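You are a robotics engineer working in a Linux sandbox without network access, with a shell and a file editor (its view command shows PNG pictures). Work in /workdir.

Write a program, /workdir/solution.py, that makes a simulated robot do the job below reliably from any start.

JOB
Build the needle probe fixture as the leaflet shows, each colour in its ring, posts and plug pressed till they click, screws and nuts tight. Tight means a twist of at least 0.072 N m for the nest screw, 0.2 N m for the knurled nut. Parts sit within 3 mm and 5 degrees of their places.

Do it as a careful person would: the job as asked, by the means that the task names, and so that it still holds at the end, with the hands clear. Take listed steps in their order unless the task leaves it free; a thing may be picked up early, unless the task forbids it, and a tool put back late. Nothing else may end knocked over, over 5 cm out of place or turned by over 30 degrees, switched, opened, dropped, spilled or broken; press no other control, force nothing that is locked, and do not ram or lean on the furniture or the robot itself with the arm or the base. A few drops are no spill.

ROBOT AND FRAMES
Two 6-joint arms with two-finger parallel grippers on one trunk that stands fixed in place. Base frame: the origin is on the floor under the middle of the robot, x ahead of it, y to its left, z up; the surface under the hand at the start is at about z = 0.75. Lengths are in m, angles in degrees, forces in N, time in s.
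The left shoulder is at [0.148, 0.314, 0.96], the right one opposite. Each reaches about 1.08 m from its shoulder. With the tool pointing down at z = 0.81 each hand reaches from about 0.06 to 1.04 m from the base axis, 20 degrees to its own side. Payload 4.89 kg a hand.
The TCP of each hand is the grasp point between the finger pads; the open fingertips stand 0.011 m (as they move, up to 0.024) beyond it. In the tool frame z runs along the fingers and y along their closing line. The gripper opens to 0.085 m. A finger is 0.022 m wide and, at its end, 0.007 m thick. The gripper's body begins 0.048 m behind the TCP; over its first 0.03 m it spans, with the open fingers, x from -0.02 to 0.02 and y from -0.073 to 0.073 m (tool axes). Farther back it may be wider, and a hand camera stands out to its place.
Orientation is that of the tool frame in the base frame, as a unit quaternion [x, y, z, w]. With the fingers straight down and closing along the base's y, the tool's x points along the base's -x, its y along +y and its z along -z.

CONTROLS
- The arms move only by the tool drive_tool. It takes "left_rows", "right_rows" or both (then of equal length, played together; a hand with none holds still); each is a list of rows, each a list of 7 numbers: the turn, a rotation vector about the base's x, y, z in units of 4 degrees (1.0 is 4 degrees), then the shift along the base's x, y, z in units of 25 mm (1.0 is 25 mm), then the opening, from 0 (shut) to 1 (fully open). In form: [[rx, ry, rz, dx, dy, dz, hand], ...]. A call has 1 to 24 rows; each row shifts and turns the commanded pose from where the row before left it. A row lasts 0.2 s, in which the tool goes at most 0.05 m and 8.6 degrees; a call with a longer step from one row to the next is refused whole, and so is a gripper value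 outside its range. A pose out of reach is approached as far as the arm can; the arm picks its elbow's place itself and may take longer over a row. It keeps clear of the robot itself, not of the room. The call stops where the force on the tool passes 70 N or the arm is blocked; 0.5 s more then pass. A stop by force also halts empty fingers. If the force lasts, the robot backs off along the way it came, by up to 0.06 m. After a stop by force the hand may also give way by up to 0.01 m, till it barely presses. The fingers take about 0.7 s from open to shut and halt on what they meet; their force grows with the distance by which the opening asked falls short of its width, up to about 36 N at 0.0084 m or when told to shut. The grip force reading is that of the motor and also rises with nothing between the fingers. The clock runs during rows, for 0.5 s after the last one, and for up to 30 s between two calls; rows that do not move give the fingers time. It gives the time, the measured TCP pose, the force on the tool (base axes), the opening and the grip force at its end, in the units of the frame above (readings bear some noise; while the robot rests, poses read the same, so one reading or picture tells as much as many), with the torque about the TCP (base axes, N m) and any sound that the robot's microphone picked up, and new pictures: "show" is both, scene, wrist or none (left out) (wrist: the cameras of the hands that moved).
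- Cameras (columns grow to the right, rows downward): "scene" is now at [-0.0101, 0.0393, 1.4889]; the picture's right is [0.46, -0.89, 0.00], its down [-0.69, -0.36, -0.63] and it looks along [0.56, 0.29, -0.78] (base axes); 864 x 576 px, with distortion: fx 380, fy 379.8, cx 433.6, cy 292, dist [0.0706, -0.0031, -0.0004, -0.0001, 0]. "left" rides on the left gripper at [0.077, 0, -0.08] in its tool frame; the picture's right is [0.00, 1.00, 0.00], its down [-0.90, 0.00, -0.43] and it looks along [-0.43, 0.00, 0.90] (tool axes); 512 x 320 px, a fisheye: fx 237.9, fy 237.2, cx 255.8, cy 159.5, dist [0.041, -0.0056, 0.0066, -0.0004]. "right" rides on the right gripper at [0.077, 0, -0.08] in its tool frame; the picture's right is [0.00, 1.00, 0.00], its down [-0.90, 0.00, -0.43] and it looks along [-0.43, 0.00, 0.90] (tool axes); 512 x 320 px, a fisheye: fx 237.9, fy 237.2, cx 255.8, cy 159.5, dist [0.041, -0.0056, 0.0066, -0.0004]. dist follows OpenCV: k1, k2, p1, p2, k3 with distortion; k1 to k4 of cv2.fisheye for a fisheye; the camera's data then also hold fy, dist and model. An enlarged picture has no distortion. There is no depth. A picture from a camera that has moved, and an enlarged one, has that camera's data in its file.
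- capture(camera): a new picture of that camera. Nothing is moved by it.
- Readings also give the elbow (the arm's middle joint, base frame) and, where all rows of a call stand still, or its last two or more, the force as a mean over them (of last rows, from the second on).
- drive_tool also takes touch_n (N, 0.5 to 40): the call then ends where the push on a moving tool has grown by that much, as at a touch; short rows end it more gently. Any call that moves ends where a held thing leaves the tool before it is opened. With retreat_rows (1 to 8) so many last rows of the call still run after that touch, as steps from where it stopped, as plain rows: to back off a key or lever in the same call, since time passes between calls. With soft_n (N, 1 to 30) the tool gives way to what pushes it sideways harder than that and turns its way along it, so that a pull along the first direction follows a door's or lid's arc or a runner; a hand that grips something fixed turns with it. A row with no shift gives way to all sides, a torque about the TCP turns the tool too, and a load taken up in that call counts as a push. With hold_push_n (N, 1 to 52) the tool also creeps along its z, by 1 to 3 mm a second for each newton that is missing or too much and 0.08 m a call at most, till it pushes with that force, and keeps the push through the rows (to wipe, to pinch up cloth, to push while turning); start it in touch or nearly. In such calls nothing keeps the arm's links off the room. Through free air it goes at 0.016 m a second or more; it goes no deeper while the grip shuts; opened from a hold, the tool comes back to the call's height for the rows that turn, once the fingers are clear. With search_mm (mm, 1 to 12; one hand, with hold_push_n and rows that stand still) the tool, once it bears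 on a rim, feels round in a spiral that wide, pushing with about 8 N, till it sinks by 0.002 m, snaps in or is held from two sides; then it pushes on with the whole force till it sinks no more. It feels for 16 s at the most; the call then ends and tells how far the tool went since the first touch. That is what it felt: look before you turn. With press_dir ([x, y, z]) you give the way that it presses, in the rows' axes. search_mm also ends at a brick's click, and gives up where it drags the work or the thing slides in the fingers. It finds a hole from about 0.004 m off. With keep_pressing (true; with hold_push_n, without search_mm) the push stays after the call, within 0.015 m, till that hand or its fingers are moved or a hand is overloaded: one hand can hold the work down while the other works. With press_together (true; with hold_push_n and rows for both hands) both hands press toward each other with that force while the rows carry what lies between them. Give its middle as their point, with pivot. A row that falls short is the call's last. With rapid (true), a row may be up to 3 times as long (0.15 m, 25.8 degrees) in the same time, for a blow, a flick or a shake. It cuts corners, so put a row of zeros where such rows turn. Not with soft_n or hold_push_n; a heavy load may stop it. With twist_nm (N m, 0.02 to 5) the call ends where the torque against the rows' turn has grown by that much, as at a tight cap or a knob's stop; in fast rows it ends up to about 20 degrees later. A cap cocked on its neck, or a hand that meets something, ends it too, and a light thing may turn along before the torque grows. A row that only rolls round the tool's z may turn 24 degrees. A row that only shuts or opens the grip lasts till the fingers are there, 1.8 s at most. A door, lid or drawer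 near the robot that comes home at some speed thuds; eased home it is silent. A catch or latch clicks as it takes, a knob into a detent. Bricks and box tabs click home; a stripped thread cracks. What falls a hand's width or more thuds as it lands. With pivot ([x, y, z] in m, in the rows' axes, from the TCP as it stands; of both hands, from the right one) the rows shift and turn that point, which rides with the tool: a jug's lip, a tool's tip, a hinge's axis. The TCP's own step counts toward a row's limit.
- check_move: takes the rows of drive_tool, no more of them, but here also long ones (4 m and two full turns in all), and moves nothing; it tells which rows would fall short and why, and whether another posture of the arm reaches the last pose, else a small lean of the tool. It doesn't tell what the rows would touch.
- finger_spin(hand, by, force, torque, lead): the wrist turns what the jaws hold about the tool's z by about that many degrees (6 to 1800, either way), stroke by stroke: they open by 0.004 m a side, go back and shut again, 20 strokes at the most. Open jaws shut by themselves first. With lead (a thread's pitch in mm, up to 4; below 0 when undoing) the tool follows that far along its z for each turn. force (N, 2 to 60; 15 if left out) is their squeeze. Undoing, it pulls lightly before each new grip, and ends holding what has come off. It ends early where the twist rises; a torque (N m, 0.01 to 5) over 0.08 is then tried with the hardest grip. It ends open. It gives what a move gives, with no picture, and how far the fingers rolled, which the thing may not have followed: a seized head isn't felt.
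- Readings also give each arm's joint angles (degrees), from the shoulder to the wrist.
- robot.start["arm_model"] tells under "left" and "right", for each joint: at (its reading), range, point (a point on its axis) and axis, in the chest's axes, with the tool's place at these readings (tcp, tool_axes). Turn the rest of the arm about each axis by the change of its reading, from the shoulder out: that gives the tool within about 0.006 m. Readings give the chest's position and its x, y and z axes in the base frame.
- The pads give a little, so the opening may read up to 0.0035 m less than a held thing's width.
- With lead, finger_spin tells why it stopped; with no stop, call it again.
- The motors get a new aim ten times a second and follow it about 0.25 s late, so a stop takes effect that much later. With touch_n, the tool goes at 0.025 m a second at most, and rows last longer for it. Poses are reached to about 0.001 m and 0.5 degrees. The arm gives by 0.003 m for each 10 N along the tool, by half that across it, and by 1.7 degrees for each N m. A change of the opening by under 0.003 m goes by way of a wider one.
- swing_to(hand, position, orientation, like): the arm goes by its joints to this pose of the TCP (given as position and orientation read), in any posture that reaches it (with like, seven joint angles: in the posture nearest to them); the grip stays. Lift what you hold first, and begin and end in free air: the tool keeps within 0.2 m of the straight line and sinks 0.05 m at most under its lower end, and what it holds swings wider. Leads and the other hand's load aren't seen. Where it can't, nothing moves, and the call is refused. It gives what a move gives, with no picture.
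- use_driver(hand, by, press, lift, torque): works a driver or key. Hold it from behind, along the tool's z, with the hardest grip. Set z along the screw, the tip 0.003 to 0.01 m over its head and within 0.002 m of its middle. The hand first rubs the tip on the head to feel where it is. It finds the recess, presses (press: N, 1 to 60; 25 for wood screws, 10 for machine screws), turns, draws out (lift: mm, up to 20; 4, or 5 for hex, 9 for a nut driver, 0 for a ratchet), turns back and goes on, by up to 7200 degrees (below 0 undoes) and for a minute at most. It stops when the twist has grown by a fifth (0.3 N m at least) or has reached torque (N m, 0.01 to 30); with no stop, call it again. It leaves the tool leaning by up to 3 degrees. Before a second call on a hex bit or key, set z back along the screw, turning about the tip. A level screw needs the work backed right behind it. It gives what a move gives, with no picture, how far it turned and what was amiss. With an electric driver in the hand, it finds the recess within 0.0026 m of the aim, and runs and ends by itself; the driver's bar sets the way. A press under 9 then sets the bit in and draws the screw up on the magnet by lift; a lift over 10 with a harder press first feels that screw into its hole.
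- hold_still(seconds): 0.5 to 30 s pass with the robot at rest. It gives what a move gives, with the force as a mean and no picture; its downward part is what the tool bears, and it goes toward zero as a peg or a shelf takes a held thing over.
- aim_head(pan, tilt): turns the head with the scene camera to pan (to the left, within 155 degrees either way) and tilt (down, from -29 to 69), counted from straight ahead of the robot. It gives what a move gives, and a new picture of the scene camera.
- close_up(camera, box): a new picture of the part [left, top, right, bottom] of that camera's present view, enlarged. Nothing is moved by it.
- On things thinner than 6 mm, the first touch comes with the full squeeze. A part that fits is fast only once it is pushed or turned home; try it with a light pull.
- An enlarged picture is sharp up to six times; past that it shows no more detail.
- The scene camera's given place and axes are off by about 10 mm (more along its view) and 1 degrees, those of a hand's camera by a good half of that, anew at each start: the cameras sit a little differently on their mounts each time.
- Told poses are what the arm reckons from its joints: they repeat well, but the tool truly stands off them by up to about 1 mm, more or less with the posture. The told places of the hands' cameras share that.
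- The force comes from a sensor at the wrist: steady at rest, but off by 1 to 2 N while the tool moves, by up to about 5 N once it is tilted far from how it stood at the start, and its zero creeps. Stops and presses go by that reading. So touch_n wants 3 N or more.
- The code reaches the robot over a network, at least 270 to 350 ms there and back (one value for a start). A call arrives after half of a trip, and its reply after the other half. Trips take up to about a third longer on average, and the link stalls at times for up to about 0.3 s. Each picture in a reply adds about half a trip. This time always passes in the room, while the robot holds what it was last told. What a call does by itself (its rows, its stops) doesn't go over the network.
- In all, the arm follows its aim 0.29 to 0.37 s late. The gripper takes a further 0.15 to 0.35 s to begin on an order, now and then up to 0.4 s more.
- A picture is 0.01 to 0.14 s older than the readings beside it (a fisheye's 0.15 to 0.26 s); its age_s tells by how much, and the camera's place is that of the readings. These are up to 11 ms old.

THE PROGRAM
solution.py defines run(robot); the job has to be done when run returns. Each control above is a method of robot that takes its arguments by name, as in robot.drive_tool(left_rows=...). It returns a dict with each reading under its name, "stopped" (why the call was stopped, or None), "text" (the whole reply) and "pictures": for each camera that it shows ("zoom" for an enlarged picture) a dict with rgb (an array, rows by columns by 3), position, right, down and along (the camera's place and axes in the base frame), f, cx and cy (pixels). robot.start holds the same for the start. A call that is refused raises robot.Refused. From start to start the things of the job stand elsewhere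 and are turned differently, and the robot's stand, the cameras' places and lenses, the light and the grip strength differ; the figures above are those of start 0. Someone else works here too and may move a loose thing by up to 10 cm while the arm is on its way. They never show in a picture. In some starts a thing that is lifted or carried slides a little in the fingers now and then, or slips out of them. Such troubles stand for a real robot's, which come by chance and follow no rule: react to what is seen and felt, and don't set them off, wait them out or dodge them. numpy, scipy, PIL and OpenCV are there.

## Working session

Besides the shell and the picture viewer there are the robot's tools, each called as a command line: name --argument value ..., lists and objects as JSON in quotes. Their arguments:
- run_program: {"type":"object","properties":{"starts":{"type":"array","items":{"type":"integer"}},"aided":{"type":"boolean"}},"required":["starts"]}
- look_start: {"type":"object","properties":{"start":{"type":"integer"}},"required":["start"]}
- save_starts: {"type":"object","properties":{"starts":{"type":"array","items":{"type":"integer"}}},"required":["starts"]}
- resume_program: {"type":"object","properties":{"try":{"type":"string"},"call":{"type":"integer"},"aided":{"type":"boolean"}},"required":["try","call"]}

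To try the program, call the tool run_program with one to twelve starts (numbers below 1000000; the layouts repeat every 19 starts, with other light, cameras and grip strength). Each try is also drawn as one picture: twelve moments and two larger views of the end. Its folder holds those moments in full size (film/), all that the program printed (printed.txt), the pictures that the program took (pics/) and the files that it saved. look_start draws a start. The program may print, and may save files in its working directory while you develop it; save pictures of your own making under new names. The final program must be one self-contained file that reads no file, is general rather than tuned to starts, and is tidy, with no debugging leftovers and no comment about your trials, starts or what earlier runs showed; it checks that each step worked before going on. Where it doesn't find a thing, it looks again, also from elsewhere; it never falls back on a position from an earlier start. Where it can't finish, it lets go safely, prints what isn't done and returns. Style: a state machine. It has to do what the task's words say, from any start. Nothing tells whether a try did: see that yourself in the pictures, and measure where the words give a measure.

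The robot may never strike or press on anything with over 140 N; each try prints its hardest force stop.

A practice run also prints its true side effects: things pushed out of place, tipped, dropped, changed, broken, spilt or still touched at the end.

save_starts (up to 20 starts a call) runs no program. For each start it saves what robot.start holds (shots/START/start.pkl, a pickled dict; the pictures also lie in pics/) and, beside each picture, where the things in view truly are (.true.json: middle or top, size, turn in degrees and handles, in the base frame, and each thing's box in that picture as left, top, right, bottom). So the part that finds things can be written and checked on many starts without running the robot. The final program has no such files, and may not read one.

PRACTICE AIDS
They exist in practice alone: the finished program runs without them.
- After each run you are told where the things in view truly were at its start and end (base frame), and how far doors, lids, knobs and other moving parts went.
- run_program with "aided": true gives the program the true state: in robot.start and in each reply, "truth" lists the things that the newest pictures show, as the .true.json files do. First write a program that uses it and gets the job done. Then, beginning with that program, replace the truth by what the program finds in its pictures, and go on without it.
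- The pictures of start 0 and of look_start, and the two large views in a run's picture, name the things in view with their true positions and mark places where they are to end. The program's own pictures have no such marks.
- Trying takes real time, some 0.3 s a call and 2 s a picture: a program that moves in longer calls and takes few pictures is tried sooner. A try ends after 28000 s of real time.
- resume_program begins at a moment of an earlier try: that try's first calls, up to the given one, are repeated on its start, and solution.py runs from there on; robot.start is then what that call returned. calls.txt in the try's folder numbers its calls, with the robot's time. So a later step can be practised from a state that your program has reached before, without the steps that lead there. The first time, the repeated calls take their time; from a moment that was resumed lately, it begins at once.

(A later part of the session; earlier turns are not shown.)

```bash
cd /workdir; sed -n 331,800p src/g_machine.py
```

```text
        stages = [(entry + 4, 10), (entry - 3, 1.5), (height + 4, 5), (height - 6, 1.5)]
        touched = arm.lower(stages, 4 if self.aside else 6)
        DEV.say('  seat', self.thing.kind.name, arm.tool[2, 3] - height, loud=abs(arm.tool[2, 3] - height) > 1.5 and not step.clicks)  #dev
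        if step.clicks and not self.aside and arm.tool[2, 3] < entry - 1.5:
            heard = "heard" in arm.text
            arm.lower([(height - 12, 1)], 20)
            self.fastened = heard or "heard" in arm.text
            DEV.say('  press', self.fastened, arm.tool[2, 3] - height, loud=not self.fastened)  #dev
            return self.fastened
        return touched and arm.tool[2, 3] < height + (step.entry - step.thread - 1.5 if step.kind is NUT else 2)

    def put_back(self):
        """Sets a held part down where it was taken."""
        arm = self.arm
        if not arm.load_width:
            return State.CHOOSE
        DEV.say('put back', self.thing.kind.name, loud=True)  #dev
        arm.travel(self.plan.tool, self.lane)
        arm.lower([(self.plan.tool[2, 3] + 30, 10), (self.plan.tool[2, 3], 2)], 4)
        arm.open_to(self.plan.opening)
        arm.rise()
        self.bench.failed_tools.append(self.plan.tool)
        return State.CHOOSE

    def recover(self):
        """After a drop or a blocked move: gets clear and finds out where the part is."""
        place = self.arm.tool[:3, 3]
        if self.arm.load_width:
            return State.PUT_BACK
        self.arm.open_to(min(self.arm.width + RELEASE_GAP, WIDE_OPEN))
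        self.arm.rise()
        if self.thing is None or self.thing not in self.bench.things or not self.thing.loose:
            return State.CHOOSE
        if self.thing.kind is self.step.kind and level_gap(place, self.goal[:, 3]) < 50:
            return State.CHECK
        return self.lose(place)

    # ---- fastening and checking

    def height_over(self, picture, number, thing):
        """How far above its place the picture shows a step's part, or None if it isn't there."""
        step = STEPS[number]
        goal = self.base @ step.place
        seen = best_first(sight(picture, step.kind, shifted(goal, UP * lift), IN_PLACE, 1.2, self.bench.screens(thing))
                          for lift in np.arange(0, step.thread + 3, 2.0))[0]
        DEV.say('  check', step.kind.name, seen.quality, off(seen.pose, goal), loud=seen.quality < PLAIN); DEV.add(kind=step.kind.name, guess=goal, pose=seen.pose, q=seen.quality)  #dev
        there = seen.quality > FAINTEST and level_gap(seen.pose[:, 3], goal[:, 3]) < 2.5 and tilt_of(seen.pose) < 4
        return seen.pose[2, 3] - goal[2, 3] if there else None

    def check(self):
        """Looks whether the part is in its place; a screw or nut goes on to be turned and comes back here."""
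        step, thing = self.step, self.thing
        self.arm.open_to(WIDE_OPEN)
        height = self.height_over(self.arm.look(step.kind.centre(self.goal), step.kind.radius + 15), self.number, thing)
        for roll in SURVEY_ROLLS:
            if height is None and self.find_base() is not None:
                picture = self.view(step.kind.centre(self.goal), roll, 210)
                height = picture and self.height_over(picture, self.number, thing)
        if height is None:
            DEV.say('check failed', step.kind.name, loud=True)  #dev
            return self.lose(self.goal[:3, 3])
        thing.pose = shifted(self.goal, UP * height)
        if step.thread and not self.fastened:
            return State.TURN_SCREW if step.kind is SCREW else State.TURN_NUT
        if height < 2 and (self.fastened or not step.clicks):
            thing.pose, thing.loose, self.last_seen = self.goal, False, None
            self.fitted[self.number] = thing
        DEV.say('  fitted', step.kind.name, self.number in self.fitted, height, loud=self.number not in self.fitted)  #dev
        return State.CHOOSE

    def turn_screw(self):
        """Turns the head with the fingertips just over the nest, in strokes short enough to clear its rim."""
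        arm, loose = self.arm, SCREW_GRIP.width + 3.6
        hold = self.goal @ pose(yaw=0 if self.step.place[0, 3] > 0 else 180) @ SCREW_GRIP.tool
        arm.opening = loose
        arm.travel(hold, self.lane)
        if arm.lower([(hold[2, 3] + 10, 10), (hold[2, 3] - 3, 0.8)], 4) and arm.tool[2, 3] < hold[2, 3] + 2:
            DEV.say('  screw touch', arm.tool[2, 3] - hold[2, 3])  #dev
            hold[2, 3] = arm.tool[2, 3] + 0.2
            stroke = [turned(hold, UP * angle, self.goal[:3, 3]) for angle in SCREW_STROKE]
            back, shut, firm = stroke[::-1], [0] * len(stroke), 0
            for count in (SCREW_STROKES, *[4] * 8):
                arm.move(stroke[0])
                arm.play((stroke + back) * count, (shut + [loose] * len(back)) * count)
                arm.open_to(loose)
                arm.move(stroke[0])
                arm.open_to(0)
                arm.play(path(arm.aim, stroke[-1], 10), twist_nm=SCREW_TWIST)
                firm = firm + 1 if "torque" in arm.stop and abs(arm.width - SCREW_GRIP.width) < 1 else 0
                DEV.say('  stroke', count, firm, loud=not firm)  #dev
                arm.open_to(loose)
                self.fastened = firm == 2
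                if self.fastened:
                    break
        return self.end_turning(hold)

    def end_turning(self, hold):
        self.arm.rise()
        self.arm.travel(hold, self.lane)
        self.tries[self.number] += 0 if self.fastened else 4
        return State.CHECK if self.tries[self.number] <= MOST_TRIES else State.END

    def turn_nut(self):
        arm, grip = self.arm, NUT.grips[0]
        frame = self.bench.best_hold(NUT.alike(self.thing.pose), grip, grip.width + 10, self.bench.solids(self.thing))[1]
        hold = shifted(frame @ grip.tool, UP * 1.5)
        arm.opening = grip.width + 10
        arm.travel(hold, self.lane)
        arm.lower([(hold[2, 3], 10)], 5)
        for _ in range(5):
            arm.spin(by=1800, lead=NUT_PITCH, torque=NUT_TWIST)
            self.fastened = "torque asked" in arm.stop
            if self.fastened:
                break
        DEV.say('nut', _, self.fastened, hold[2, 3] - arm.tool[2, 3], loud=True)  #dev
        return self.end_turning(hold)

    def review(self):
        """Looks at the whole fixture from three sides; a part on top that has left its place is done again."""
        middle = apply(self.base, (0, -10, 35))
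        pictures = list(filter(None, (self.view(middle, roll, 260) for roll in (-60, 0, 60))))
        gone = [number for number, thing in self.fitted.items()
                if thing.kind not in (NEST, SCREW, BOARD, SLEEVE)
                and all(self.height_over(picture, number, thing) is None for picture in pictures)]
        DEV.say('review', gone, loud=True)  #dev
        for number in gone:
            self.thing = self.fitted.pop(number)
            self.lose(self.thing.centre())
        return State.CHOOSE if gone else State.END


def run(robot):
    builder = Builder(robot)
    builder.build()
    builder.finish()
```

```bash
cd /workdir/dev; ls; cat build.py devlib.py env.py resume.py ed.py see.py tune.py inhand.py; ls ../runs; ls ../runs/018_start7
```

```text
bases.py
build.py
devlib.py
ed.py
env.py
inhand.py
lib0.py
lib1.py
meas0.py
meas1.py
meas2.py
mont.py
p1.py
rect0.py
resume.py
see.py
show.py
strokes.py
t1.py
t2.py
t3.py
truth.py
tune.py
v1.py
v2.py
x0.py
x1.py
"""build.py [final] [extra dev files...]"""
import sys,glob,re
src=''.join(open(f).read() for f in sorted(glob.glob('/workdir/src/[a-z]_*.py')))
a=sys.argv[1:]
if a and a[0]=='final': src=''.join(l for l in src.splitlines(True) if not l.rstrip().endswith('#dev')).rstrip()+'\n'
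else: src+='\n'+open('/workdir/dev/devlib.py').read()+''.join('\n'+open(f'/workdir/dev/{f}').read() for f in a)
compile(src,'solution.py','exec'); open('/workdir/solution.py','w').write(src); print(len(src.splitlines()),'lines')
import pickle, zlib, base64, time, traceback
class Dev:
    def __init__(s): s.log=[]; s.tag=''; s.t=0; s.t0=time.time(); s.c0=time.process_time(); s.f=open('trace.txt','w'); s.n=0; s.truth=None; s.data={}; s.notes=[]
    def say(s,*a,loud=False):
        with np.printoptions(suppress=True,precision=1,linewidth=200):
            line=f"{s.t:.0f} "+' '.join(f'{x:.2f}' if isinstance(x,float) else str(x) for x in a)
        s.f.write(line+'\n'); s.f.flush()
        if loud: s.notes.append(line)
    def reply(s,arm,r):
        s.t=r['time_s']; s.n+=1
        extra=[l for l in r['text'].split('\n') if l and not l.startswith(('left_','right_','chest','head','time_s','left joints','right joints'))] if s.n>1 else ''
        y,l=heading(arm.tool)
        s.say('     .',arm.tool[:3,3],f"y{y:.0f} l{np.linalg.norm(l):.0f} w{arm.width:.1f} g{r['left_grasp_force']} F{r['left_contact_force']} M{r['left_moment']}",' '.join(extra)[:260])
    def picture(s,arm,r):
        p=r['pictures']['zoom']; s.truth=r.get('truth')
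        s.log.append(dict(p,rgb=None,tcp=arm.tool[:3,3]/1000,R=arm.tool[:3,:3],w=arm.width,tag=s.tag,truth=s.truth,err=arm.mount_error,gains=arm.gains,t=s.t,
                          things=[(t.kind.name,t.pose,t.loose) for t in s.bench.things] if hasattr(s,'bench') else []))
        s.say('   pic',len(s.log)-1,s.tag)
    def snap(s,b,state):
        ts=b.bench.things; ix=lambda t: ts.index(t) if t in ts else None
        d=dict(t=s.t,state=state.name,things=[(t.kind.name,t.pose,t.loose) for t in ts],thing=ix(b.thing),fitted={n:ix(t) for n,t in b.fitted.items()},
               plan=b.plan and (b.plan[0],tuple(b.plan[1]),*b.plan[2:]),
               b={k:v for k,v in vars(b).items() if k not in('robot','arm','bench','pictures','thing','fitted','plan')},
               bench={k:v for k,v in vars(b.bench).items() if k not in('things',)},
               arm={k:v for k,v in vars(b.arm).items() if k not in('robot','lens')},lens=dict(b.arm.lens,rgb=np.zeros((320,512,0))))
        s.data.setdefault('snaps',[]).append((s.t,state.name,b.number,zlib.compress(pickle.dumps(d))))
    def add(s,**k): s.log[-1].update(k)
    def dump(s):
        pickle.dump(s.log,open('log.pkl','wb')); pickle.dump(s.data,open('data.pkl','wb'))
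        print('\n'.join(s.notes)[-2000:]); print(f'sim {s.t:.0f} real {time.time()-s.t0:.0f} cpu {time.process_time()-s.c0:.0f}')
DEV=Dev()
def off(a,b):
    "pose a relative to b: shift (base axes) and rotvec"
    return np.r_[a[:3,3]-b[:3,3],rotvec_of(a[:3,:3]@b[:3,:3].T)]
KINDS={k.name:k for k in [BASE,BLOCK,NEST,BOARD,BRIDGE,SCREW,SLEEVE,NUT,PLUG,*POSTS.values(),*PROBES.values()]}
def restore(robot,blob):
    d=pickle.loads(zlib.decompress(base64.b64decode(blob)))
    class R: start=dict(robot.start,pictures={'left':d['lens']})
    b=Builder(R); b.robot=b.arm.robot=robot
    vars(b).update(d['b']); vars(b.bench).update(d['bench']); vars(b.arm).update(d['arm'])
    ts=b.bench.things=[Thing(KINDS[n],p) for n,p,_ in d['things']]
    for t,x in zip(ts,d['things']): t.loose=x[2]
    b.thing=None if d['thing'] is None else ts[d['thing']]; b.fitted={n:ts[i] for n,i in d['fitted'].items()}
    b.plan=d['plan'] and Plan(d['plan'][0],Grip(*d['plan'][1]),*d['plan'][2:])
    DEV.first=State[d['state']]
    return b
_run=run
def run(robot):
    try: _run(robot)
    except BaseException: DEV.say(traceback.format_exc()[-900:],loud=True)
    finally: DEV.dump()
import sys,glob,time; sys.path.insert(0,'/workdir/dev')
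from show import *
for _f in sorted(glob.glob('/workdir/src/[a-z]_*.py')): exec(compile(open(_f).read(),_f,'exec'))
np.set_printoptions(suppress=True,precision=2,linewidth=200)
class DEV:
    tag=''
    quiet=False
    def say(*a,**k): DEV.quiet or print(*[f'{x:.2f}' if isinstance(x,float) else x for x in a])
    def add(**k): pass
def off(a,b): return np.r_[a[:3,3]-b[:3,3],rotvec_of(a[:3,:3]@b[:3,:3].T)]
def mkpic(l,err=None,gains=None): return Picture(l,(finger_shape(l['w'] if l['w']>1 else l['w']*1000),pose(l['tcp']*1000,l['R'])),l.get('err',np.eye(4)) if err is None else err,l.get('gains',np.ones(3)) if gains is None else gains)
KINDS={k.name:k for k in [BASE,BLOCK,NEST,BOARD,BRIDGE,SCREW,SLEEVE,NUT,PLUG,*POSTS.values(),*PROBES.values()]}
def draw(p,items,s=1,screens=(),im=None):
    if im is None: im=cv2.resize(p.rgb,None,fx=s,fy=s,interpolation=cv2.INTER_CUBIC)
    for k,T,*t in items:
        w,px,n=p.outline(k.shape,T); px=px[p.shows(w,screens)]
        for u in px: cv2.circle(im,tuple((((u+.5)*s-.5)*16).round().astype(int).tolist()),10,(0,255,0),-1,cv2.LINE_AA,4)
        if t and len(px): cv2.putText(im,t[0],tuple((px.max(0)*s).astype(int).tolist()),0,0.45,(255,0,255),1)
    return im
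def crop(p,k,T,size=200,screens=(),m=1.5):
    c=p.project(k.centre(T)); h=k.radius*p.scale(k.centre(T))*m; s=size/(2*h)
    M=np.array([[s,0,size/2-s*c[0]],[0,s,size/2-s*c[1]]]); im=cv2.warpAffine(p.rgb,M,(size,size),flags=cv2.INTER_CUBIC)
    w,px,n=p.outline(k.shape,T); px=px[p.shows(w,screens)]
    for u in px: cv2.circle(im,tuple(((M@[*u,1])*16).round().astype(int).tolist()),8,(0,255,0),-1,cv2.LINE_AA,4)
    return im
"""resume.py RUNDIR TIME [STATE] : writes dev/_res.py (add to build.py) and prints the call number"""
import sys,pickle,base64
r=f'/workdir/runs/{sys.argv[1]}'; t=float(sys.argv[2])
sn=[s for s in pickle.load(open(r+'/data.pkl','rb'))['snaps'] if len(sys.argv)<4 or s[1]==sys.argv[3]]
s=min(sn,key=lambda s:abs(s[0]-t))
calls=[l.split() for l in open(r+'/calls.txt')]
c=min(calls,key=lambda c:abs(float(c[1])-s[0]))
print(s[:3],'call',c)
open('/workdir/dev/_res.py','w').write(f"BLOB={base64.b64encode(s[3])!r}\ndef _run(robot):\n    b=restore(robot,BLOB); b.build(); b.finish()\n")
import glob
def sub(old,new,count=1):
    hits=[f for f in sorted(glob.glob('/workdir/src/*.py')) if old in open(f).read()]
    assert len(hits)==1,(hits,old[:80]); s=open(hits[0]).read(); assert count==0 or s.count(old)==count,(s.count(old),old[:80])
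    open(hits[0],'w').write(s.replace(old,new))
def span(a,b,new):
    hits=[f for f in sorted(glob.glob('/workdir/src/*.py')) if a in open(f).read()]
    assert len(hits)==1,(hits,a); s=open(hits[0]).read(); i=s.index(a); j=s.index(b,i+1)
    open(hits[0],'w').write(s[:i]+new+s[j:])
"""see.py RUN SELECTOR cols size : draws fitted poses. SELECTOR = python expr over i,l,tag"""
from env import *
def sel(r,expr): return [(i,l) for i,l in enumerate(load(r)) if l['file'] and eval(expr,dict(i=i,l=l,tag=l['tag'],q=l.get('q',9)))]
def render(r,i,l,size):
    p=mkpic(l); s=size/512; im=cv2.resize(p.rgb,(size,size),interpolation=cv2.INTER_AREA if s<1 else cv2.INTER_CUBIC)
    if 'pose' in l: im=draw(p,[(KINDS[l['kind']],l['pose'])],s,im=im)
    return lab(im,f"{r} {i} {l['tag'][:3]} {l.get('q',0):.2f}",.5)
if __name__=='__main__':
    tile([render(r,i,l,int(sys.argv[4])) for r in sys.argv[1].split(',') for i,l in sel(r,sys.argv[2])],int(sys.argv[3]))
from env import *
import copy
DEV.quiet=True
def screens_of(l,kind,frame):
    return [(KINDS[n].shape,T) for n,T,_ in l['things'] if not (n==kind.name and (np.linalg.norm(T[:3,3]-frame[:3,3])<12))]
def dataset(runs,test,most=14):
    out={'APP':[],'PLA':[],'CHE':[]}
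    for r in runs:
        L=load(r)
        for i,l in enumerate(L):
            t=l['tag'][:3]
            if t in out and l['file'] and test(l.get('kind','')) and tilt_of(l['guess'])<1.5 and l['q']>.3:
                if t=='PLA' and L[i-1]['tag'][:3]!='APP': continue
                out[t].append((r,i,l))
    D=[]
    for t,v in out.items():
        for r,i,l in [v[j] for j in sorted(set(np.linspace(0,len(v)-1,most).astype(int)))] if v else []:
            k=KINDS[l['kind']]
            D.append(dict(id=f'{r}:{i}',t=t,p=mkpic(l),k=k,g=l['guess'],fr={'APP':usual_freedom(k,l['guess']),'PLA':HELD,'CHE':(.4,.4,3 if k in (NUT,SCREW) else .3,.5,.5,.5)}[t],ax=l['R'] if t=='PLA' else np.eye(3),sc=[] if t=='PLA' else screens_of(l,k,l['guess'])))
            if t=='CHE' and k in (NUT,SCREW): D[-1]['g']=shifted(l['guess'],UP*(l['pose'][2,3]-l['guess'][2,3]))
    return D
def withshape(k,s):
    k=copy.copy(k); s.spots,s.colours=k.shape.spots,k.shape.colours; k.shape=s; return k
def tune(D,expr,P,fixed=(),rounds=3):
    mk=lambda P: eval(expr,globals(),P)
    for it in range(rounds):
        for d in D: d['T']=fit([d['p']],withshape(d['k'],mk(P)),d['g'],d['fr'],1.2,d['sc'],d['ax'])
        def score(P,doubt=.25):
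            s=mk(P); return np.mean([np.sum(x:=d['p'].match(withshape(d['k'],s),d['T'],doubt)[3])/max(len(x),1) for d in D])
        best=score(P)
        if it==0: print('start',round(best,3))
        for n in P:
            if n in fixed: continue
            for st in ((.4,.15),(.15,.06),(.06,))[it]:
                for sg in (1,-1):
                    while (s:=score({**P,n:P[n]+sg*st}))>best+2e-4: best=s; P[n]+=sg*st
        print(round(best,3),{n:round(v,2) for n,v in P.items()})
if __name__=='__main__':
    R=['18_3','18_7','18_11','18_18']; w=sys.argv[1]
    if w=='probe': tune(dataset(R,lambda n:'probe' in n),'Shape(1.2).cylinder(0,0,r,z0,z1,"top side foot").cylinder(0,0,r2,z1,z2,"top").cylinder(0,0,r3,z2,z3,"top").circle(0,0,r4,z3).cylinder(0,0,rb,zb,z0,"side foot").cylinder(0,0,rn,1,zb,"side")',dict(r=6,z0=32,z1=52,r2=5,z2=53,r3=2.5,z3=54,r4=1.6,rb=3,zb=12,rn=.8))
    if w=='sleeve': tune(dataset(R,lambda n:'sleeve' in n),'Shape(1.5).cylinder(0,0,r,z0,z1,"top side foot").circle(0,0,r2,z1)',dict(r=9,z0=0,z1=30,r2=4.5))
    if w=='nut': tune(dataset(R,lambda n:'nut' in n),'Shape(1.5).cylinder(0,0,r,z0,z1,"top side foot").circle(0,0,r2,z1).cylinder(0,0,r3,0,z0,"side foot")',dict(r=12.3,z0=4,z1=14,r2=4.4,r3=8))
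    if w=='post': tune(dataset(R,lambda n:'post' in n),'Shape(1.2).cylinder(0,0,r,z0,z1,"top side foot").circle(0,0,r2,z1).cylinder(0,0,r3,0,z0,"side")',dict(r=7.15,z0=8,z1=30,r2=2,r3=2.9))
    if w=='screw': tune(dataset(R+['12_0','12_1'],lambda n:'screw' in n),'Shape(0.8).cylinder(0,0,r,z0,z1,"top side foot").cylinder(0,0,r2,z1,z2,"top").circle(0,0,r4,z2).cylinder(0,0,r3,z3,z0,"side foot")',dict(r=4.46,z0=12,z1=15.1,r2=3.55,z2=16,r3=2.48,z3=.4,r4=2.8))
from env import *
DEV.quiet=True
TN={'nest':'board nest','board':'target board','bridge':'probe bridge','sleeve':'spacer sleeve','nut':'knurled nut','screw':'nest screw','red post':'red binding post','black post':'black binding post'}
def true_of(l,k,T):
    c=apply(T,k.corners.mean(0)); n=TN.get(k.name,k.name.replace(' probe',' needle probe'))
    ts=[t for t in l['truth'] or [] if t['name']==n and np.linalg.norm(np.array(t['centre'])*1000-c)<30]
    return (np.array(ts[0]['centre'])*1000-c,ts[0]['tilt']) if ts else (np.full(3,np.nan),-1)
if __name__=='__main__':
  np.set_printoptions(precision=1)
  for r in sys.argv[1].split(','):
    L=load(r)
    for i,l in enumerate(L):
        if l['tag'][:3]=='PLA' and L[i-1]['tag'][:3]=='APP' and l['file'] and (len(sys.argv)<3 or sys.argv[2] in l['kind']):
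            k=KINDS[l['kind']]; p=mkpic(l); tool=pose(l['tcp']*1000,l['R']); g=l['guess']; R=l['R']
            d,tilt=true_of(l,k,g); m=k.corners.mean(0)
            a=sight(p,k,g,HELD,1.2,axes=R); b=sight(p,k,a.pose,SLID,1,axes=R)
            f=lambda s: f"{s.quality:.2f} {R.T@(apply(s.pose,m)-apply(g,m))} {(R.T@off(s.pose,g)[3:])[1]:.1f}"
            print(r,i,k.name,'true',R.T@d,tilt,'| held',f(a),'| slid',f(b))
002_start0
003_start0
004_start0
005_start0
006_start0
007_start12
007_start20
007_start21
007_start24
007_start25
007_start4
009_start0
009_start19
009_start38
009_start57
010_start1
010_start13
010_start18
010_start2
011_start1
011_start13
011_start14
011_start18
011_start2
011_start5
011_start6
011_start8
012_start0
012_start1
012_start13
012_start18
013_start18
014_start18
015_start18
016_start18
017_start18
018_start11
018_start18
018_start3
018_start7
calls.txt
data.pkl
film
film.png
log.pkl
pics
printed.txt
solution.py
trace.txt
```

View /workdir/start0/pics/000_scene.png

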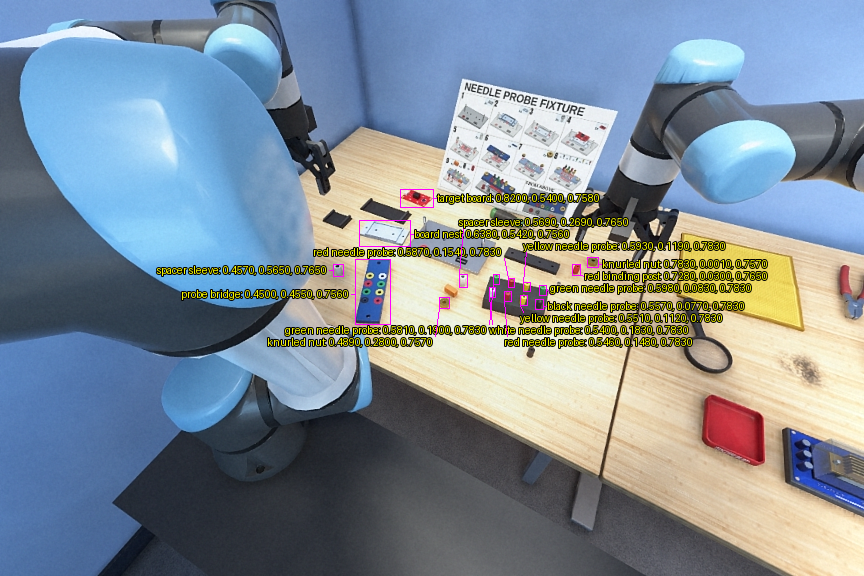

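```bash
cd /workdir/runs; tail -3 018_start3/printed.txt; head -20 018_start3/calls.txt | cut -c1-200; grep -v '      \. ' 018_start3/trace.txt | grep -E '^[0-9]+ [A-Z]' | awk '{if(p)d[p]+=$1-t; t=$1;p=$2}END{for(k in d)print k,d[k]}'; wc -l 018_start3/calls.txt; ls 018_start3/pics | wc -l
```

```text
1599   in hand plug 0.73 [-1.5  0.1  3.8 -0.3  0.4  0.3]
1747 review []
sim 1753 real 2742 cpu 123
1 1.7 s drive_tool
2 5.5 s drive_tool
3 8.5 s drive_tool
4 8.8 s close_up
5 11.9 s drive_tool
6 12.2 s close_up
7 15.2 s drive_tool
8 15.6 s close_up
9 18.6 s drive_tool
10 19.0 s close_up
11 22.1 s drive_tool
12 22.4 s close_up
13 25.5 s drive_tool
14 25.8 s close_up
15 28.9 s drive_tool
16 29.2 s close_up
17 32.4 s drive_tool
18 32.8 s close_up
19 44.3 s drive_tool
20 44.7 s close_up
TURN_NUT 353
GRASP 286
CHOOSE 0
CALIBRATE 40
APPROACH 129
TAKE_STOCK 0
SEARCH 3
CHECK 51
PARK 0
PLACE 415
SURVEY 32
TURN_SCREW 427
517 018_start3/calls.txt
244
```

```bash
cd /workdir/runs; awk '/CHOOSE 2 screw/{f=1} /APPROACH 3 board/{g=1} g{print} /APPROACH 4/{exit}' 018_start11/trace.txt | cut -c1-190 | head -90
```

```text
971 APPROACH 3 board
971   plan 3.24 aside False tool [524.7 760.3 789.9] -23.05 [ -5.7 -13.5   0. ] goal 90.30 [ 0. -0.  0.]
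976      . [524.2 760.3 868.2] y-23 l15 w85.1 g0.2 F[0.5, -0.7, 0.1] M[0.13, 0.14, 0.02] 
976    pic 27 APPROACH board
976   seen 0.80 [-0.2  0.1 -1.1 -0.3 -0.4 -0.1]
976 GRASP 3 board
979      . [524.2 760.4 868.3] y-23 l15 w85.1 g0.1 F[0.2, -0.4, 0.7] M[0.09, 0.12, 0.02] 
981      . [524.1 760.3 868.3] y-23 l15 w29.0 g0.1 F[0.1, -0.1, 0.9] M[0.05, 0.1, 0.01] 
986      . [523.9 760.6 789.5] y-23 l15 w29.0 g0.0 F[0.6, -0.5, 0.8] M[0.1, 0.17, 0.02] 
987      . [523.9 760.7 789.4] y-23 l15 w15.2 g39.8 F[0.1, 0.1, 0.4] M[0.03, 0.11, 0.01] 
990      . [524.1 760.4 881.9] y-23 l15 w14.9 g40.2 F[0.1, 0.0, -0.3] M[0.03, 0.07, 0.01] 
990 PLACE 3 board
994      . [679.  350.9 871.2] y90 l0 w14.9 g39.8 F[-0.6, 0.1, 0.2] M[-0.02, -0.03, 0.0] 
994    pic 28 PLACE board
994     steady 0.64 slid 0.64 [ 0.7 -0.5  0.5 -0.4  0.7 -0.1]
994   in hand board 0.64 [ 0.7 -0.5  0.4 -0.2  0.7 -0. ]
994    pic 29 PLACE board
994   base 0.79 [-0.7 -0.5  0.   0.   0.  -0.4]
994 base moved [-0.7 -0.5  0.   0.   0.  -0.4]
998      . [679.  351.  871.1] y90 l1 w14.9 g39.9 F[-0.8, -0.6, -0.3] M[0.08, -0.08, 0.01] 
1002      . [678.7 349.5 803.1] y90 l1 w14.9 g39.8 F[0.5, -1.6, -0.9] M[0.09, 0.12, -0.13] stopped in row 14 (left hand): the force on the tool changed by as much as was asked; the commanded
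1002   seat board 3.10
1005      . [678.6 350.8 872.1] y90 l1 w14.9 g39.6 F[0.0, 0.2, -0.9] M[-0.05, 0.01, 0.01] 
1005    pic 30 PLACE board
1005     steady 0.65 slid 0.65 [ 0.   0.1  0.3 -0.1 -0.2  0.1]
1005   in hand board 0.65 [ 0.   0.1  0.2  0.  -0.2  0.1]
1005    pic 31 PLACE board
1005   base 0.78 [ 0.2 -0.1  0.   0.   0.   0. ]
1008      . [679.1 349.9 870.7] y90 l0 w14.9 g40.1 F[-0.7, -0.5, -0.5] M[0.06, -0.06, 0.01] 
1013      . [678.9 349.8 802.5] y90 l0 w14.9 g39.9 F[0.2, -1.0, -0.7] M[0.11, -0.04, -0.13] stopped in row 15 (left hand): the force on the tool changed by as much as was asked; the commande
1013   seat board 2.27
1015      . [678.6 350.3 872. ] y90 l0 w14.9 g40.2 F[0.2, -0.2, -0.9] M[0.04, 0.06, 0.01] 
1015    pic 32 PLACE board
1015     steady 0.65 slid 0.65 [-0.1  0.2 -0.1 -0.3  0.  -0. ]
1015   in hand board 0.65 [-0.1  0.2 -0.1 -0.1  0.  -0. ]
1015    pic 33 PLACE board
1015   base 0.77 [0.1 0.3 0.  0.  0.  0. ]
1018      . [679.5 350.7 871. ] y90 l1 w14.9 g39.5 F[-0.5, -0.7, 0.3] M[0.1, -0.04, 0.01] 
1023      . [679.1 350.  803. ] y90 l0 w14.9 g39.7 F[-3.6, -1.6, 1.7] M[0.09, 0.04, -0.11] stopped in row 15 (left hand): the force on the tool changed by as much as was asked; the commanded
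1023   seat board 2.90
1025      . [679.7 350.6 872.1] y90 l1 w14.9 g39.4 F[-0.4, -0.7, -1.0] M[0.11, -0.04, 0.0] 
1025    pic 34 PLACE board
1025     steady 0.64 slid 0.64 [-0.  -0.1 -0.  -0.3  0.  -0.2]
1025   in hand board 0.64 [-0.  -0.1 -0.  -0.1  0.  -0.2]
1025    pic 35 PLACE board
1025   base 0.76 [0.1 0.1 0.  0.  0.  0. ]
1028      . [679.3 351.6 871.1] y90 l1 w14.9 g40.0 F[0.0, -0.5, -0.3] M[0.07, 0.04, 0.01] 
1033      . [678.9 350.7 804.7] y90 l1 w14.9 g40.0 F[-0.1, -1.2, 0.8] M[0.02, 0.0, 0.03] stopped in row 13 (left hand): the force on the tool changed by as much as was asked; the commanded p
1033   seat board 4.61
1035      . [678.4 352.  871.8] y90 l1 w14.9 g40.0 F[-0.1, 0.1, 0.1] M[-0.01, 0.01, 0.01] 
1035    pic 36 PLACE board
1035     steady 0.66 slid 0.67 [-0.1  0.3  0.1  0.3 -0.1  0.1]
1035   in hand board 0.66 [-0.   0.3  0.1 -0.2 -0.1  0. ]
1035    pic 37 PLACE board
1035   base 0.79 [-0.2  0.1  0.   0.   0.   0. ]
1038      . [677.9 350.5 871.4] y90 l1 w14.9 g39.6 F[0.1, -0.2, -0.5] M[0.02, 0.02, 0.0] 
1043      . [678.3 349.6 801.2] y90 l1 w14.9 g40.0 F[-0.3, -0.7, 1.5] M[0.03, -0.02, -0.02] stopped in row 16 (left hand): the force on the tool changed by as much as was asked; the commande
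1043   seat board 1.02
1045      . [677.6 350.5 801. ] y90 l1 w19.5 g0.0 F[-1.0, 0.1, 0.0] M[-0.01, -0.12, 0.01] 
1047      . [677.1 350.3 866.7] y90 l1 w20.1 g0.1 F[0.1, -0.2, 0.2] M[0.01, 0.03, 0.0] 
1047 CHECK 3 board
1049      . [677.2 350.4 866.5] y90 l1 w85.1 g0.2 F[0.1, -0.2, 0.3] M[0.01, 0.04, 0.01] 
1049    pic 38 CHECK board
1049   check board 0.87 [-0.7 -0.2  0.7  0.1  0.4 -0.8]
1049   fitted board True 0.72
1049 CHOOSE 3 board
1049 APPROACH 4 sleeve
```

```bash
cd /workdir/runs; for r in 018_start11 018_start18 018_start3 018_start7; do echo == $r; awk '/TURN_SCREW/{g=1} /CHECK/{g=0} g{print}' $r/trace.txt | grep -v 'w12\.[0-9] g0' | cut -c1-150 | awk 'NR<=46'; done | head -130
```

```text
== 018_start11
177 TURN_SCREW 1 screw
180      . [680.1 409.2 867.4] y90 l8 w11.9 g0.2 F[0.1, -0.7, 0.4] M[0.07, 0.02, 0.0] 
186      . [680.1 409.2 796.4] y90 l8 w11.9 g0.0 F[-1.4, -0.6, 0.9] M[0.05, -0.17, -0.03] stopped in row 24 (left hand): the force on the tool changed
186   screw touch -0.15
188      . [679.1 409.6 796.5] y105 l8 w11.9 g0.1 F[-0.4, -0.3, -0.2] M[0.02, -0.05, -0.02] 
196      . [679.4 408.5 796.4] y81 l8 w8.9 g39.3 F[-3.7, -2.2, -0.7] M[0.09, -0.01, -0.01] 
214      . [679.1 408.2 796.6] y97 l8 w8.9 g39.8 F[-2.8, -2.1, 0.1] M[-0.02, -0.12, -0.03] 
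240      . [679.7 408.5 796.6] y81 l8 w8.9 g40.0 F[-4.6, 0.5, 1.4] M[0.08, 0.0, -0.03] 
257      . [679.1 409.1 797. ] y97 l8 w8.9 g40.1 F[-3.2, 0.8, 0.6] M[0.0, 0.05, -0.01] 
283      . [679.6 408.2 796.6] y81 l8 w8.9 g40.2 F[-3.4, -2.1, 1.1] M[0.02, -0.01, -0.02] 
300      . [679.  408.3 796.8] y97 l8 w8.9 g39.5 F[-1.8, -2.0, -0.2] M[0.01, 0.05, -0.01] 
325      . [679.6 408.1 796.8] y81 l8 w8.9 g40.2 F[-3.9, -2.5, 1.0] M[0.02, -0.04, -0.01] 
343      . [678.8 408.7 796.3] y97 l8 w8.9 g39.7 F[-4.0, -1.4, 1.5] M[-0.12, -0.11, -0.01] 
363      . [678.7 408.3 796.5] y105 l8 w8.9 g39.7 F[-2.7, -0.4, 0.1] M[-0.07, 0.08, -0.01] 
364      . [678.7 408.4 796.5] y104 l8 w8.9 g39.8 F[-0.9, 0.1, 0.5] M[0.04, 0.01, -0.04] stopped in row 2 (left hand): the torque grew by the amount a
364   stroke 48 1
375      . [680.  408.8 799.5] y81 l8 w0.0 g30.2 F[-1.7, -2.1, 8.3] M[-0.05, 0.03, 0.0] 
384      . [678.3 408.8 796.7] y105 l8 w8.9 g39.8 F[-1.5, -0.9, 0.4] M[0.02, 0.08, 0.01] 
385      . [678.5 409.2 796.7] y101 l8 w8.9 g39.8 F[-3.1, -0.1, 0.2] M[0.0, -0.04, -0.07] stopped in row 3 (left hand): the torque grew by the amount 
385   stroke 4 2
432 TURN_SCREW 2 screw
435      . [680.4 292.  867.7] y-90 l8 w11.9 g0.1 F[0.0, -0.6, -0.3] M[0.09, 0.02, -0.02] 
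441      . [680.6 292.1 797.6] y-90 l8 w11.9 g0.5 F[-0.9, 0.5, 0.0] M[-0.09, -0.04, 0.0] stopped in row 20 (left hand): the force on the tool changed 
441   screw touch 1.05
442      . [680.7 291.4 798.8] y-75 l8 w11.9 g0.0 F[-0.4, 0.6, -0.3] M[-0.08, -0.03, 0.01] 
450      . [678.8 291.5 797.5] y-99 l8 w8.9 g39.5 F[-4.8, -1.1, 0.0] M[0.02, 0.09, 0.02] 
468      . [679.5 291.3 797.3] y-83 l8 w8.9 g40.8 F[-3.4, -1.6, 0.5] M[-0.02, 0.09, 0.02] 
494      . [678.9 291.4 797. ] y-98 l8 w8.9 g39.5 F[-3.5, -2.0, 1.1] M[0.11, 0.03, 0.02] 
512      . [679.8 291.4 797.1] y-82 l8 w8.9 g39.4 F[-2.5, 0.0, 0.0] M[-0.09, -0.01, 0.03] 
537      . [679.  291.2 797.3] y-98 l8 w8.9 g40.4 F[-3.6, -0.9, 0.2] M[0.0, 0.01, 0.03] 
554      . [679.7 291.3 797.3] y-83 l8 w8.9 g40.2 F[-2.9, -1.3, 1.3] M[-0.04, 0.06, 0.02] 
580      . [678.7 291.2 797.4] y-99 l8 w8.9 g40.0 F[-3.1, -1.2, 0.4] M[-0.02, 0.06, 0.02] 
597      . [679.6 291.3 796.7] y-83 l8 w8.9 g40.1 F[-1.9, -0.8, 0.0] M[0.02, 0.04, 0.03] 
606      . [679.2 291.6 796.9] y-107 l8 w11.9 g0.0 F[0.5, -0.3, 0.1] M[0.06, 0.09, 0.0] 
614      . [680.7 291.8 797.4] y-75 l8 w11.9 g0.1 F[-0.2, -1.0, 0.0] M[0.04, -0.03, 0.0] 
615      . [680.7 291.9 797.4] y-75 l8 w11.9 g0.0 F[-0.6, -1.4, 0.6] M[0.06, -0.04, -0.01] 
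617      . [680.1 291.5 797.4] y-75 l8 w8.9 g39.5 F[-3.1, -0.8, 0.8] M[-0.01, 0.0, 0.0] 
619      . [680.6 292.1 799.8] y-89 l7 w0.0 g30.0 F[-0.1, -0.5, 0.2] M[0.08, -0.01, 0.0] stopped in row 3 (left hand): the held thing left the tool; t
619   stroke 48 0
620      . [680.5 292.1 799.8] y-89 l7 w11.9 g0.0 F[-0.1, -0.1, -0.1] M[0.02, 0.01, 0.01] 
622      . [681.3 291.7 797.2] y-74 l8 w11.9 g0.0 F[-1.0, 0.5, -0.4] M[-0.07, -0.11, 0.03] 
630      . [679.2 291.6 799.8] y-96 l8 w0.0 g32.1 F[-0.1, -0.4, 1.5] M[0.14, 0.0, 0.01] stopped in row 24 (left hand): the held thing left the tool; t
632      . [679.2 291.6 799.8] y-96 l8 w11.9 g0.1 F[0.1, -0.6, 0.2] M[0.1, 0.04, 0.0] 
633      . [681.2 291.4 797.1] y-74 l8 w11.9 g0.0 F[0.0, -0.4, 0.0] M[0.07, 0.03, 0.01] 
635      . [680.3 291.7 797.6] y-75 l8 w8.9 g39.9 F[-3.7, -1.3, 0.8] M[0.19, 0.01, 0.01] 
636      . [679.2 291.3 797.9] y-88 l8 w8.3 g40.0 F[-2.0, 1.1, -0.5] M[-0.02, -0.02, -0.02] stopped in row 3 (left hand): the torque grew by the amoun
== 018_start18
177 TURN_SCREW 1 screw
180      . [680.2 408.7 868.4] y90 l8 w13.0 g0.1 F[-0.1, 0.0, 0.0] M[-0.01, 0.0, -0.01] 
186      . [679.2 408.7 795.7] y90 l8 w13.0 g0.1 F[-0.1, 0.2, 0.5] M[-0.03, -0.03, 0.0] stopped in row 23 (left hand): the force on the tool changed b
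186   screw touch -0.15
188      . [678.6 408.2 795.8] y105 l8 w13.0 g0.0 F[-0.1, 0.3, 0.0] M[-0.04, -0.01, 0.0] 
196      . [679.8 407.8 795.8] y81 l7 w9.4 g28.6 F[1.9, 0.2, -0.2] M[-0.05, -0.1, 0.0] 
204      . [679.  407.9 796. ] y89 l8 w13.0 g0.1 F[0.3, 0.4, -0.3] M[-0.05, 0.05, 0.01] 
213      . [678.7 408.2 796.5] y97 l8 w9.4 g29.1 F[1.5, 0.4, -0.4] M[0.0, -0.02, 0.0] 
222      . [679.8 407.8 795.9] y73 l8 w11.9 g0.0 F[-0.1, 0.4, -0.2] M[-0.06, 0.0, -0.01] 
230      . [678.1 407.7 795.9] y105 l8 w13.0 g0.1 F[-0.1, 0.2, 0.2] M[-0.04, 0.0, 0.0] 
238      . [679.3 407.7 796.3] y81 l8 w8.6 g28.5 F[-2.9, -1.0, 0.0] M[-0.05, 0.02, -0.01] 
247      . [678.9 407.8 796.3] y89 l8 w13.0 g0.0 F[0.0, 0.2, -0.3] M[-0.02, 0.01, -0.01] 
255      . [678.4 407.6 796.7] y97 l7 w8.6 g28.4 F[-2.0, 0.4, 2.4] M[-0.13, 0.04, 0.0] 
264      . [680.2 407.8 795.8] y73 l8 w13.0 g0.0 F[-0.2, 0.1, -0.2] M[-0.02, -0.02, -0.02] 
272      . [678.3 407.6 796.3] y105 l8 w13.0 g0.1 F[-0.1, 0.4, -0.6] M[-0.05, -0.01, 0.0] 
280      . [679.3 408.1 796.2] y81 l7 w8.6 g28.6 F[-3.1, -1.5, 0.6] M[-0.01, 0.0, -0.01] 
289      . [678.7 408.2 796.1] y89 l8 w13.0 g0.2 F[-0.2, 0.1, -0.4] M[-0.01, -0.01, 0.0] 
298      . [678.7 407.4 796.5] y97 l8 w8.6 g28.8 F[-2.1, -0.5, -0.3] M[-0.04, 0.05, -0.01] 
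324      . [679.  407.5 796.3] y81 l8 w8.6 g28.7 F[-2.2, -1.0, 0.0] M[-0.01, -0.01, 0.0] 
332      . [679.1 407.7 796.3] y89 l8 w11.9 g0.0 F[0.0, -0.2, -0.6] M[0.03, 0.0, -0.01] 
341      . [678.3 407.5 796.2] y97 l8 w8.6 g29.0 F[-2.5, -0.6, -0.5] M[-0.06, 0.02, 0.01] 
350      . [679.8 407.8 796.3] y73 l8 w13.0 g0.1 F[-0.5, -0.1, -0.6] M[0.02, -0.06, -0.01] 
358      . [678.3 408.2 796.4] y105 l8 w13.0 g0.0 F[0.3, 0.1, -0.3] M[-0.01, 0.04, 0.0] 
359      . [678.2 408.2 796.4] y105 l8 w13.0 g0.0 F[0.1, 0.0, -0.3] M[-0.01, 0.02, -0.01] 
361      . [677.8 408.1 796.4] y105 l8 w8.6 g28.4 F[-1.3, -0.5, -0.3] M[-0.01, 0.12, 0.03] 
363      . [679.  407.6 796.1] y73 l8 w8.6 g29.4 F[-5.9, -1.1, 2.6] M[0.02, 0.09, 0.05] 
363   stroke 48 0
367      . [679.1 407.8 795.9] y105 l8 w13.0 g0.1 F[0.3, -0.1, 0.0] M[0.0, 0.06, -0.01] 
376      . [678.8 408.5 795.7] y81 l8 w8.6 g28.7 F[-0.7, -0.6, -0.5] M[-0.01, 0.03, 0.02] 
381      . [678.  408.4 795.9] y105 l8 w13.0 g0.1 F[0.0, 0.2, -0.3] M[-0.04, 0.01, 0.0] 
382      . [678.1 408.4 795.9] y105 l8 w13.0 g0.1 F[0.0, 0.4, -0.6] M[-0.06, 0.01, 0.0] 
384      . [677.7 408.3 796. ] y105 l8 w8.6 g28.5 F[-2.4, -0.5, -0.4] M[-0.03, 0.06, 0.01] 
387      . [679.  407.5 795.6] y73 l8 w8.6 g28.6 F[-6.0, -1.3, 0.3] M[-0.09, 0.06, 0.04] 
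387   stroke 4 0
389      . [679.1 407.7 795.6] y73 l8 w13.0 g0.1 F[0.1, 1.3, -0.3] M[-0.01, -0.04, 0.0] 
391      . [679.2 407.6 795.7] y105 l8 w13.0 g0.0 F[-0.3, 0.1, -0.8] M[-0.01, -0.03, 0.0] 
399      . [679.  408.3 795.7] y81 l8 w8.6 g28.7 F[-2.1, -0.5, -0.9] M[0.02, 0.02, 0.02] 
404      . [677.6 408.  796.1] y105 l8 w13.0 g0.1 F[0.2, 0.1, -0.6] M[-0.01, 0.04, -0.01] 
406      . [677.6 408.  796.2] y105 l8 w13.0 g0.1 F[0.0, 0.2, -0.6] M[-0.02, 0.02, -0.01] 
407      . [677.4 408.  796.2] y105 l8 w8.6 g28.9 F[-0.6, 0.0, -0.7] M[-0.03, 0.05, -0.02] 
409      . [677.6 408.1 796.1] y101 l8 w8.6 g28.9 F[-0.1, 0.0, -0.6] M[0.03, 0.05, -0.04] stopped in row 3 (left hand): the torque grew by the amount 
409   stroke 4 1
419      . [678.5 407.4 795.7] y81 l8 w8.6 g28.9 F[-3.0, -0.9, 0.2] M[0.0, 0.01, 0.01] 
428      . [677.9 407.4 795.8] y105 l9 w8.6 g29.1 F[-3.3, -0.2, 0.2] M[-0.09, 0.08, 0.01] 
429      . [678.  407.7 795.8] y103 l8 w8.6 g28.0 F[-1.2, 1.3, -0.3] M[-0.05, 0.0, -0.03] stopped in row 3 (left hand): the torque grew by the amount 
429   stroke 4 2
== 018_start3
212 TURN_SCREW 1 screw
221   screw touch -0.15
231      . [679.9 408.4 796.9] y81 l8 w9.2 g37.0 F[0.0, -0.4, 0.0] M[-0.01, -0.06, 0.0] 
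248      . [679.  408.7 796.8] y97 l8 w8.8 g36.7 F[0.5, -0.8, -0.3] M[0.12, -0.05, 0.01] 
274      . [679.7 408.7 797.1] y81 l8 w8.8 g36.9 F[0.0, -2.3, -0.4] M[0.05, 0.1, 0.0] 
292      . [678.7 408.6 796.9] y97 l8 w8.8 g37.1 F[-0.3, -1.9, -0.2] M[0.02, 0.15, 0.01] 
317      . [679.5 408.7 797. ] y81 l8 w8.8 g36.5 F[-2.1, 0.8, -0.4] M[0.21, 0.05, -0.01] 
334      . [678.3 408.8 796.9] y97 l8 w8.8 g37.1 F[-2.5, -2.2, 0.4] M[0.08, 0.03, 0.0] 
360      . [679.2 408.6 796.6] y81 l8 w8.8 g36.9 F[-2.7, -0.9, 0.6] M[0.02, 0.09, 0.0] 
378      . [678.5 408.2 797. ] y97 l8 w8.8 g36.8 F[-1.6, -1.6, -0.3] M[0.02, 0.06, 0.02] 
398      . [677.8 408.1 796.8] y105 l8 w8.8 g37.0 F[-2.0, -0.9, -0.3] M[0.04, 0.11, 0.03] 
399      . [677.9 408.3 796.7] y104 l8 w8.8 g37.3 F[-0.1, -1.1, 0.0] M[0.13, 0.18, -0.04] stopped in row 2 (left hand): the torque grew by the amount 
399   stroke 48 1
410      . [679.  408.5 796.6] y81 l8 w8.8 g37.3 F[-2.1, -1.8, 1.4] M[0.12, 0.14, 0.05] 
418      . [678.  408.4 796.5] y105 l8 w8.8 g36.7 F[-4.2, -1.0, 0.2] M[0.0, 0.07, 0.01] 
419      . [678.2 408.2 796.5] y104 l8 w8.8 g37.1 F[-0.3, -0.1, 0.8] M[-0.03, 0.11, -0.01] stopped in row 2 (left hand): the torque grew by the amount
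419   stroke 4 2
466 TURN_SCREW 2 screw
475   screw touch 0.05
485      . [678.7 290.5 797.1] y-98 l8 w8.8 g36.8 F[1.8, 2.0, 1.3] M[0.02, 0.09, 0.02] 
503      . [679.6 290.6 797.3] y-82 l8 w9.2 g36.8 F[1.4, 1.0, 0.7] M[0.05, -0.05, 0.03] 
529      . [678.5 290.4 797.5] y-98 l8 w8.8 g37.2 F[0.3, 0.8, 1.2] M[0.13, -0.02, 0.05] 
547      . [679.  290.5 797.3] y-82 l8 w8.8 g36.2 F[-1.3, -1.4, 0.9] M[0.11, 0.12, 0.04] 
573      . [678.  290.3 797.3] y-98 l8 w8.8 g37.0 F[-1.4, -0.2, 0.5] M[0.09, 0.03, 0.04] 
591      . [679.1 290.2 797.3] y-83 l8 w8.8 g36.9 F[-2.0, -0.1, 0.7] M[-0.07, -0.04, 0.04] 
616      . [677.8 290.4 797.2] y-99 l8 w8.4 g36.5 F[-3.2, -0.7, 0.5] M[0.12, 0.04, 0.04] 
634      . [678.7 290.5 797.6] y-82 l8 w8.8 g36.4 F[-3.2, -2.2, 1.4] M[0.14, 0.07, 0.04] 
653      . [679.1 290.6 797.1] y-75 l8 w8.8 g36.6 F[-2.8, -1.1, 1.3] M[0.11, 0.0, 0.04] 
655      . [679.1 290.4 797.1] y-76 l8 w8.8 g37.3 F[-1.4, -1.2, 0.6] M[0.08, -0.05, -0.03] stopped in row 2 (left hand): the torque grew by the amount
655   stroke 48 1
666      . [677.6 290.3 796.8] y-98 l8 w8.8 g36.3 F[-2.0, 0.4, 0.8] M[0.04, 0.08, 0.1] 
674      . [678.8 290.1 796.8] y-74 l8 w8.8 g36.1 F[-2.2, -1.0, 1.0] M[0.01, -0.08, 0.06] 
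676      . [678.8 290.2 796.8] y-76 l8 w8.8 g36.7 F[-1.8, 0.1, 1.3] M[0.08, -0.05, -0.04] stopped in row 2 (left hand): the torque grew by the amount 
676   stroke 4 2
== 018_start7
```

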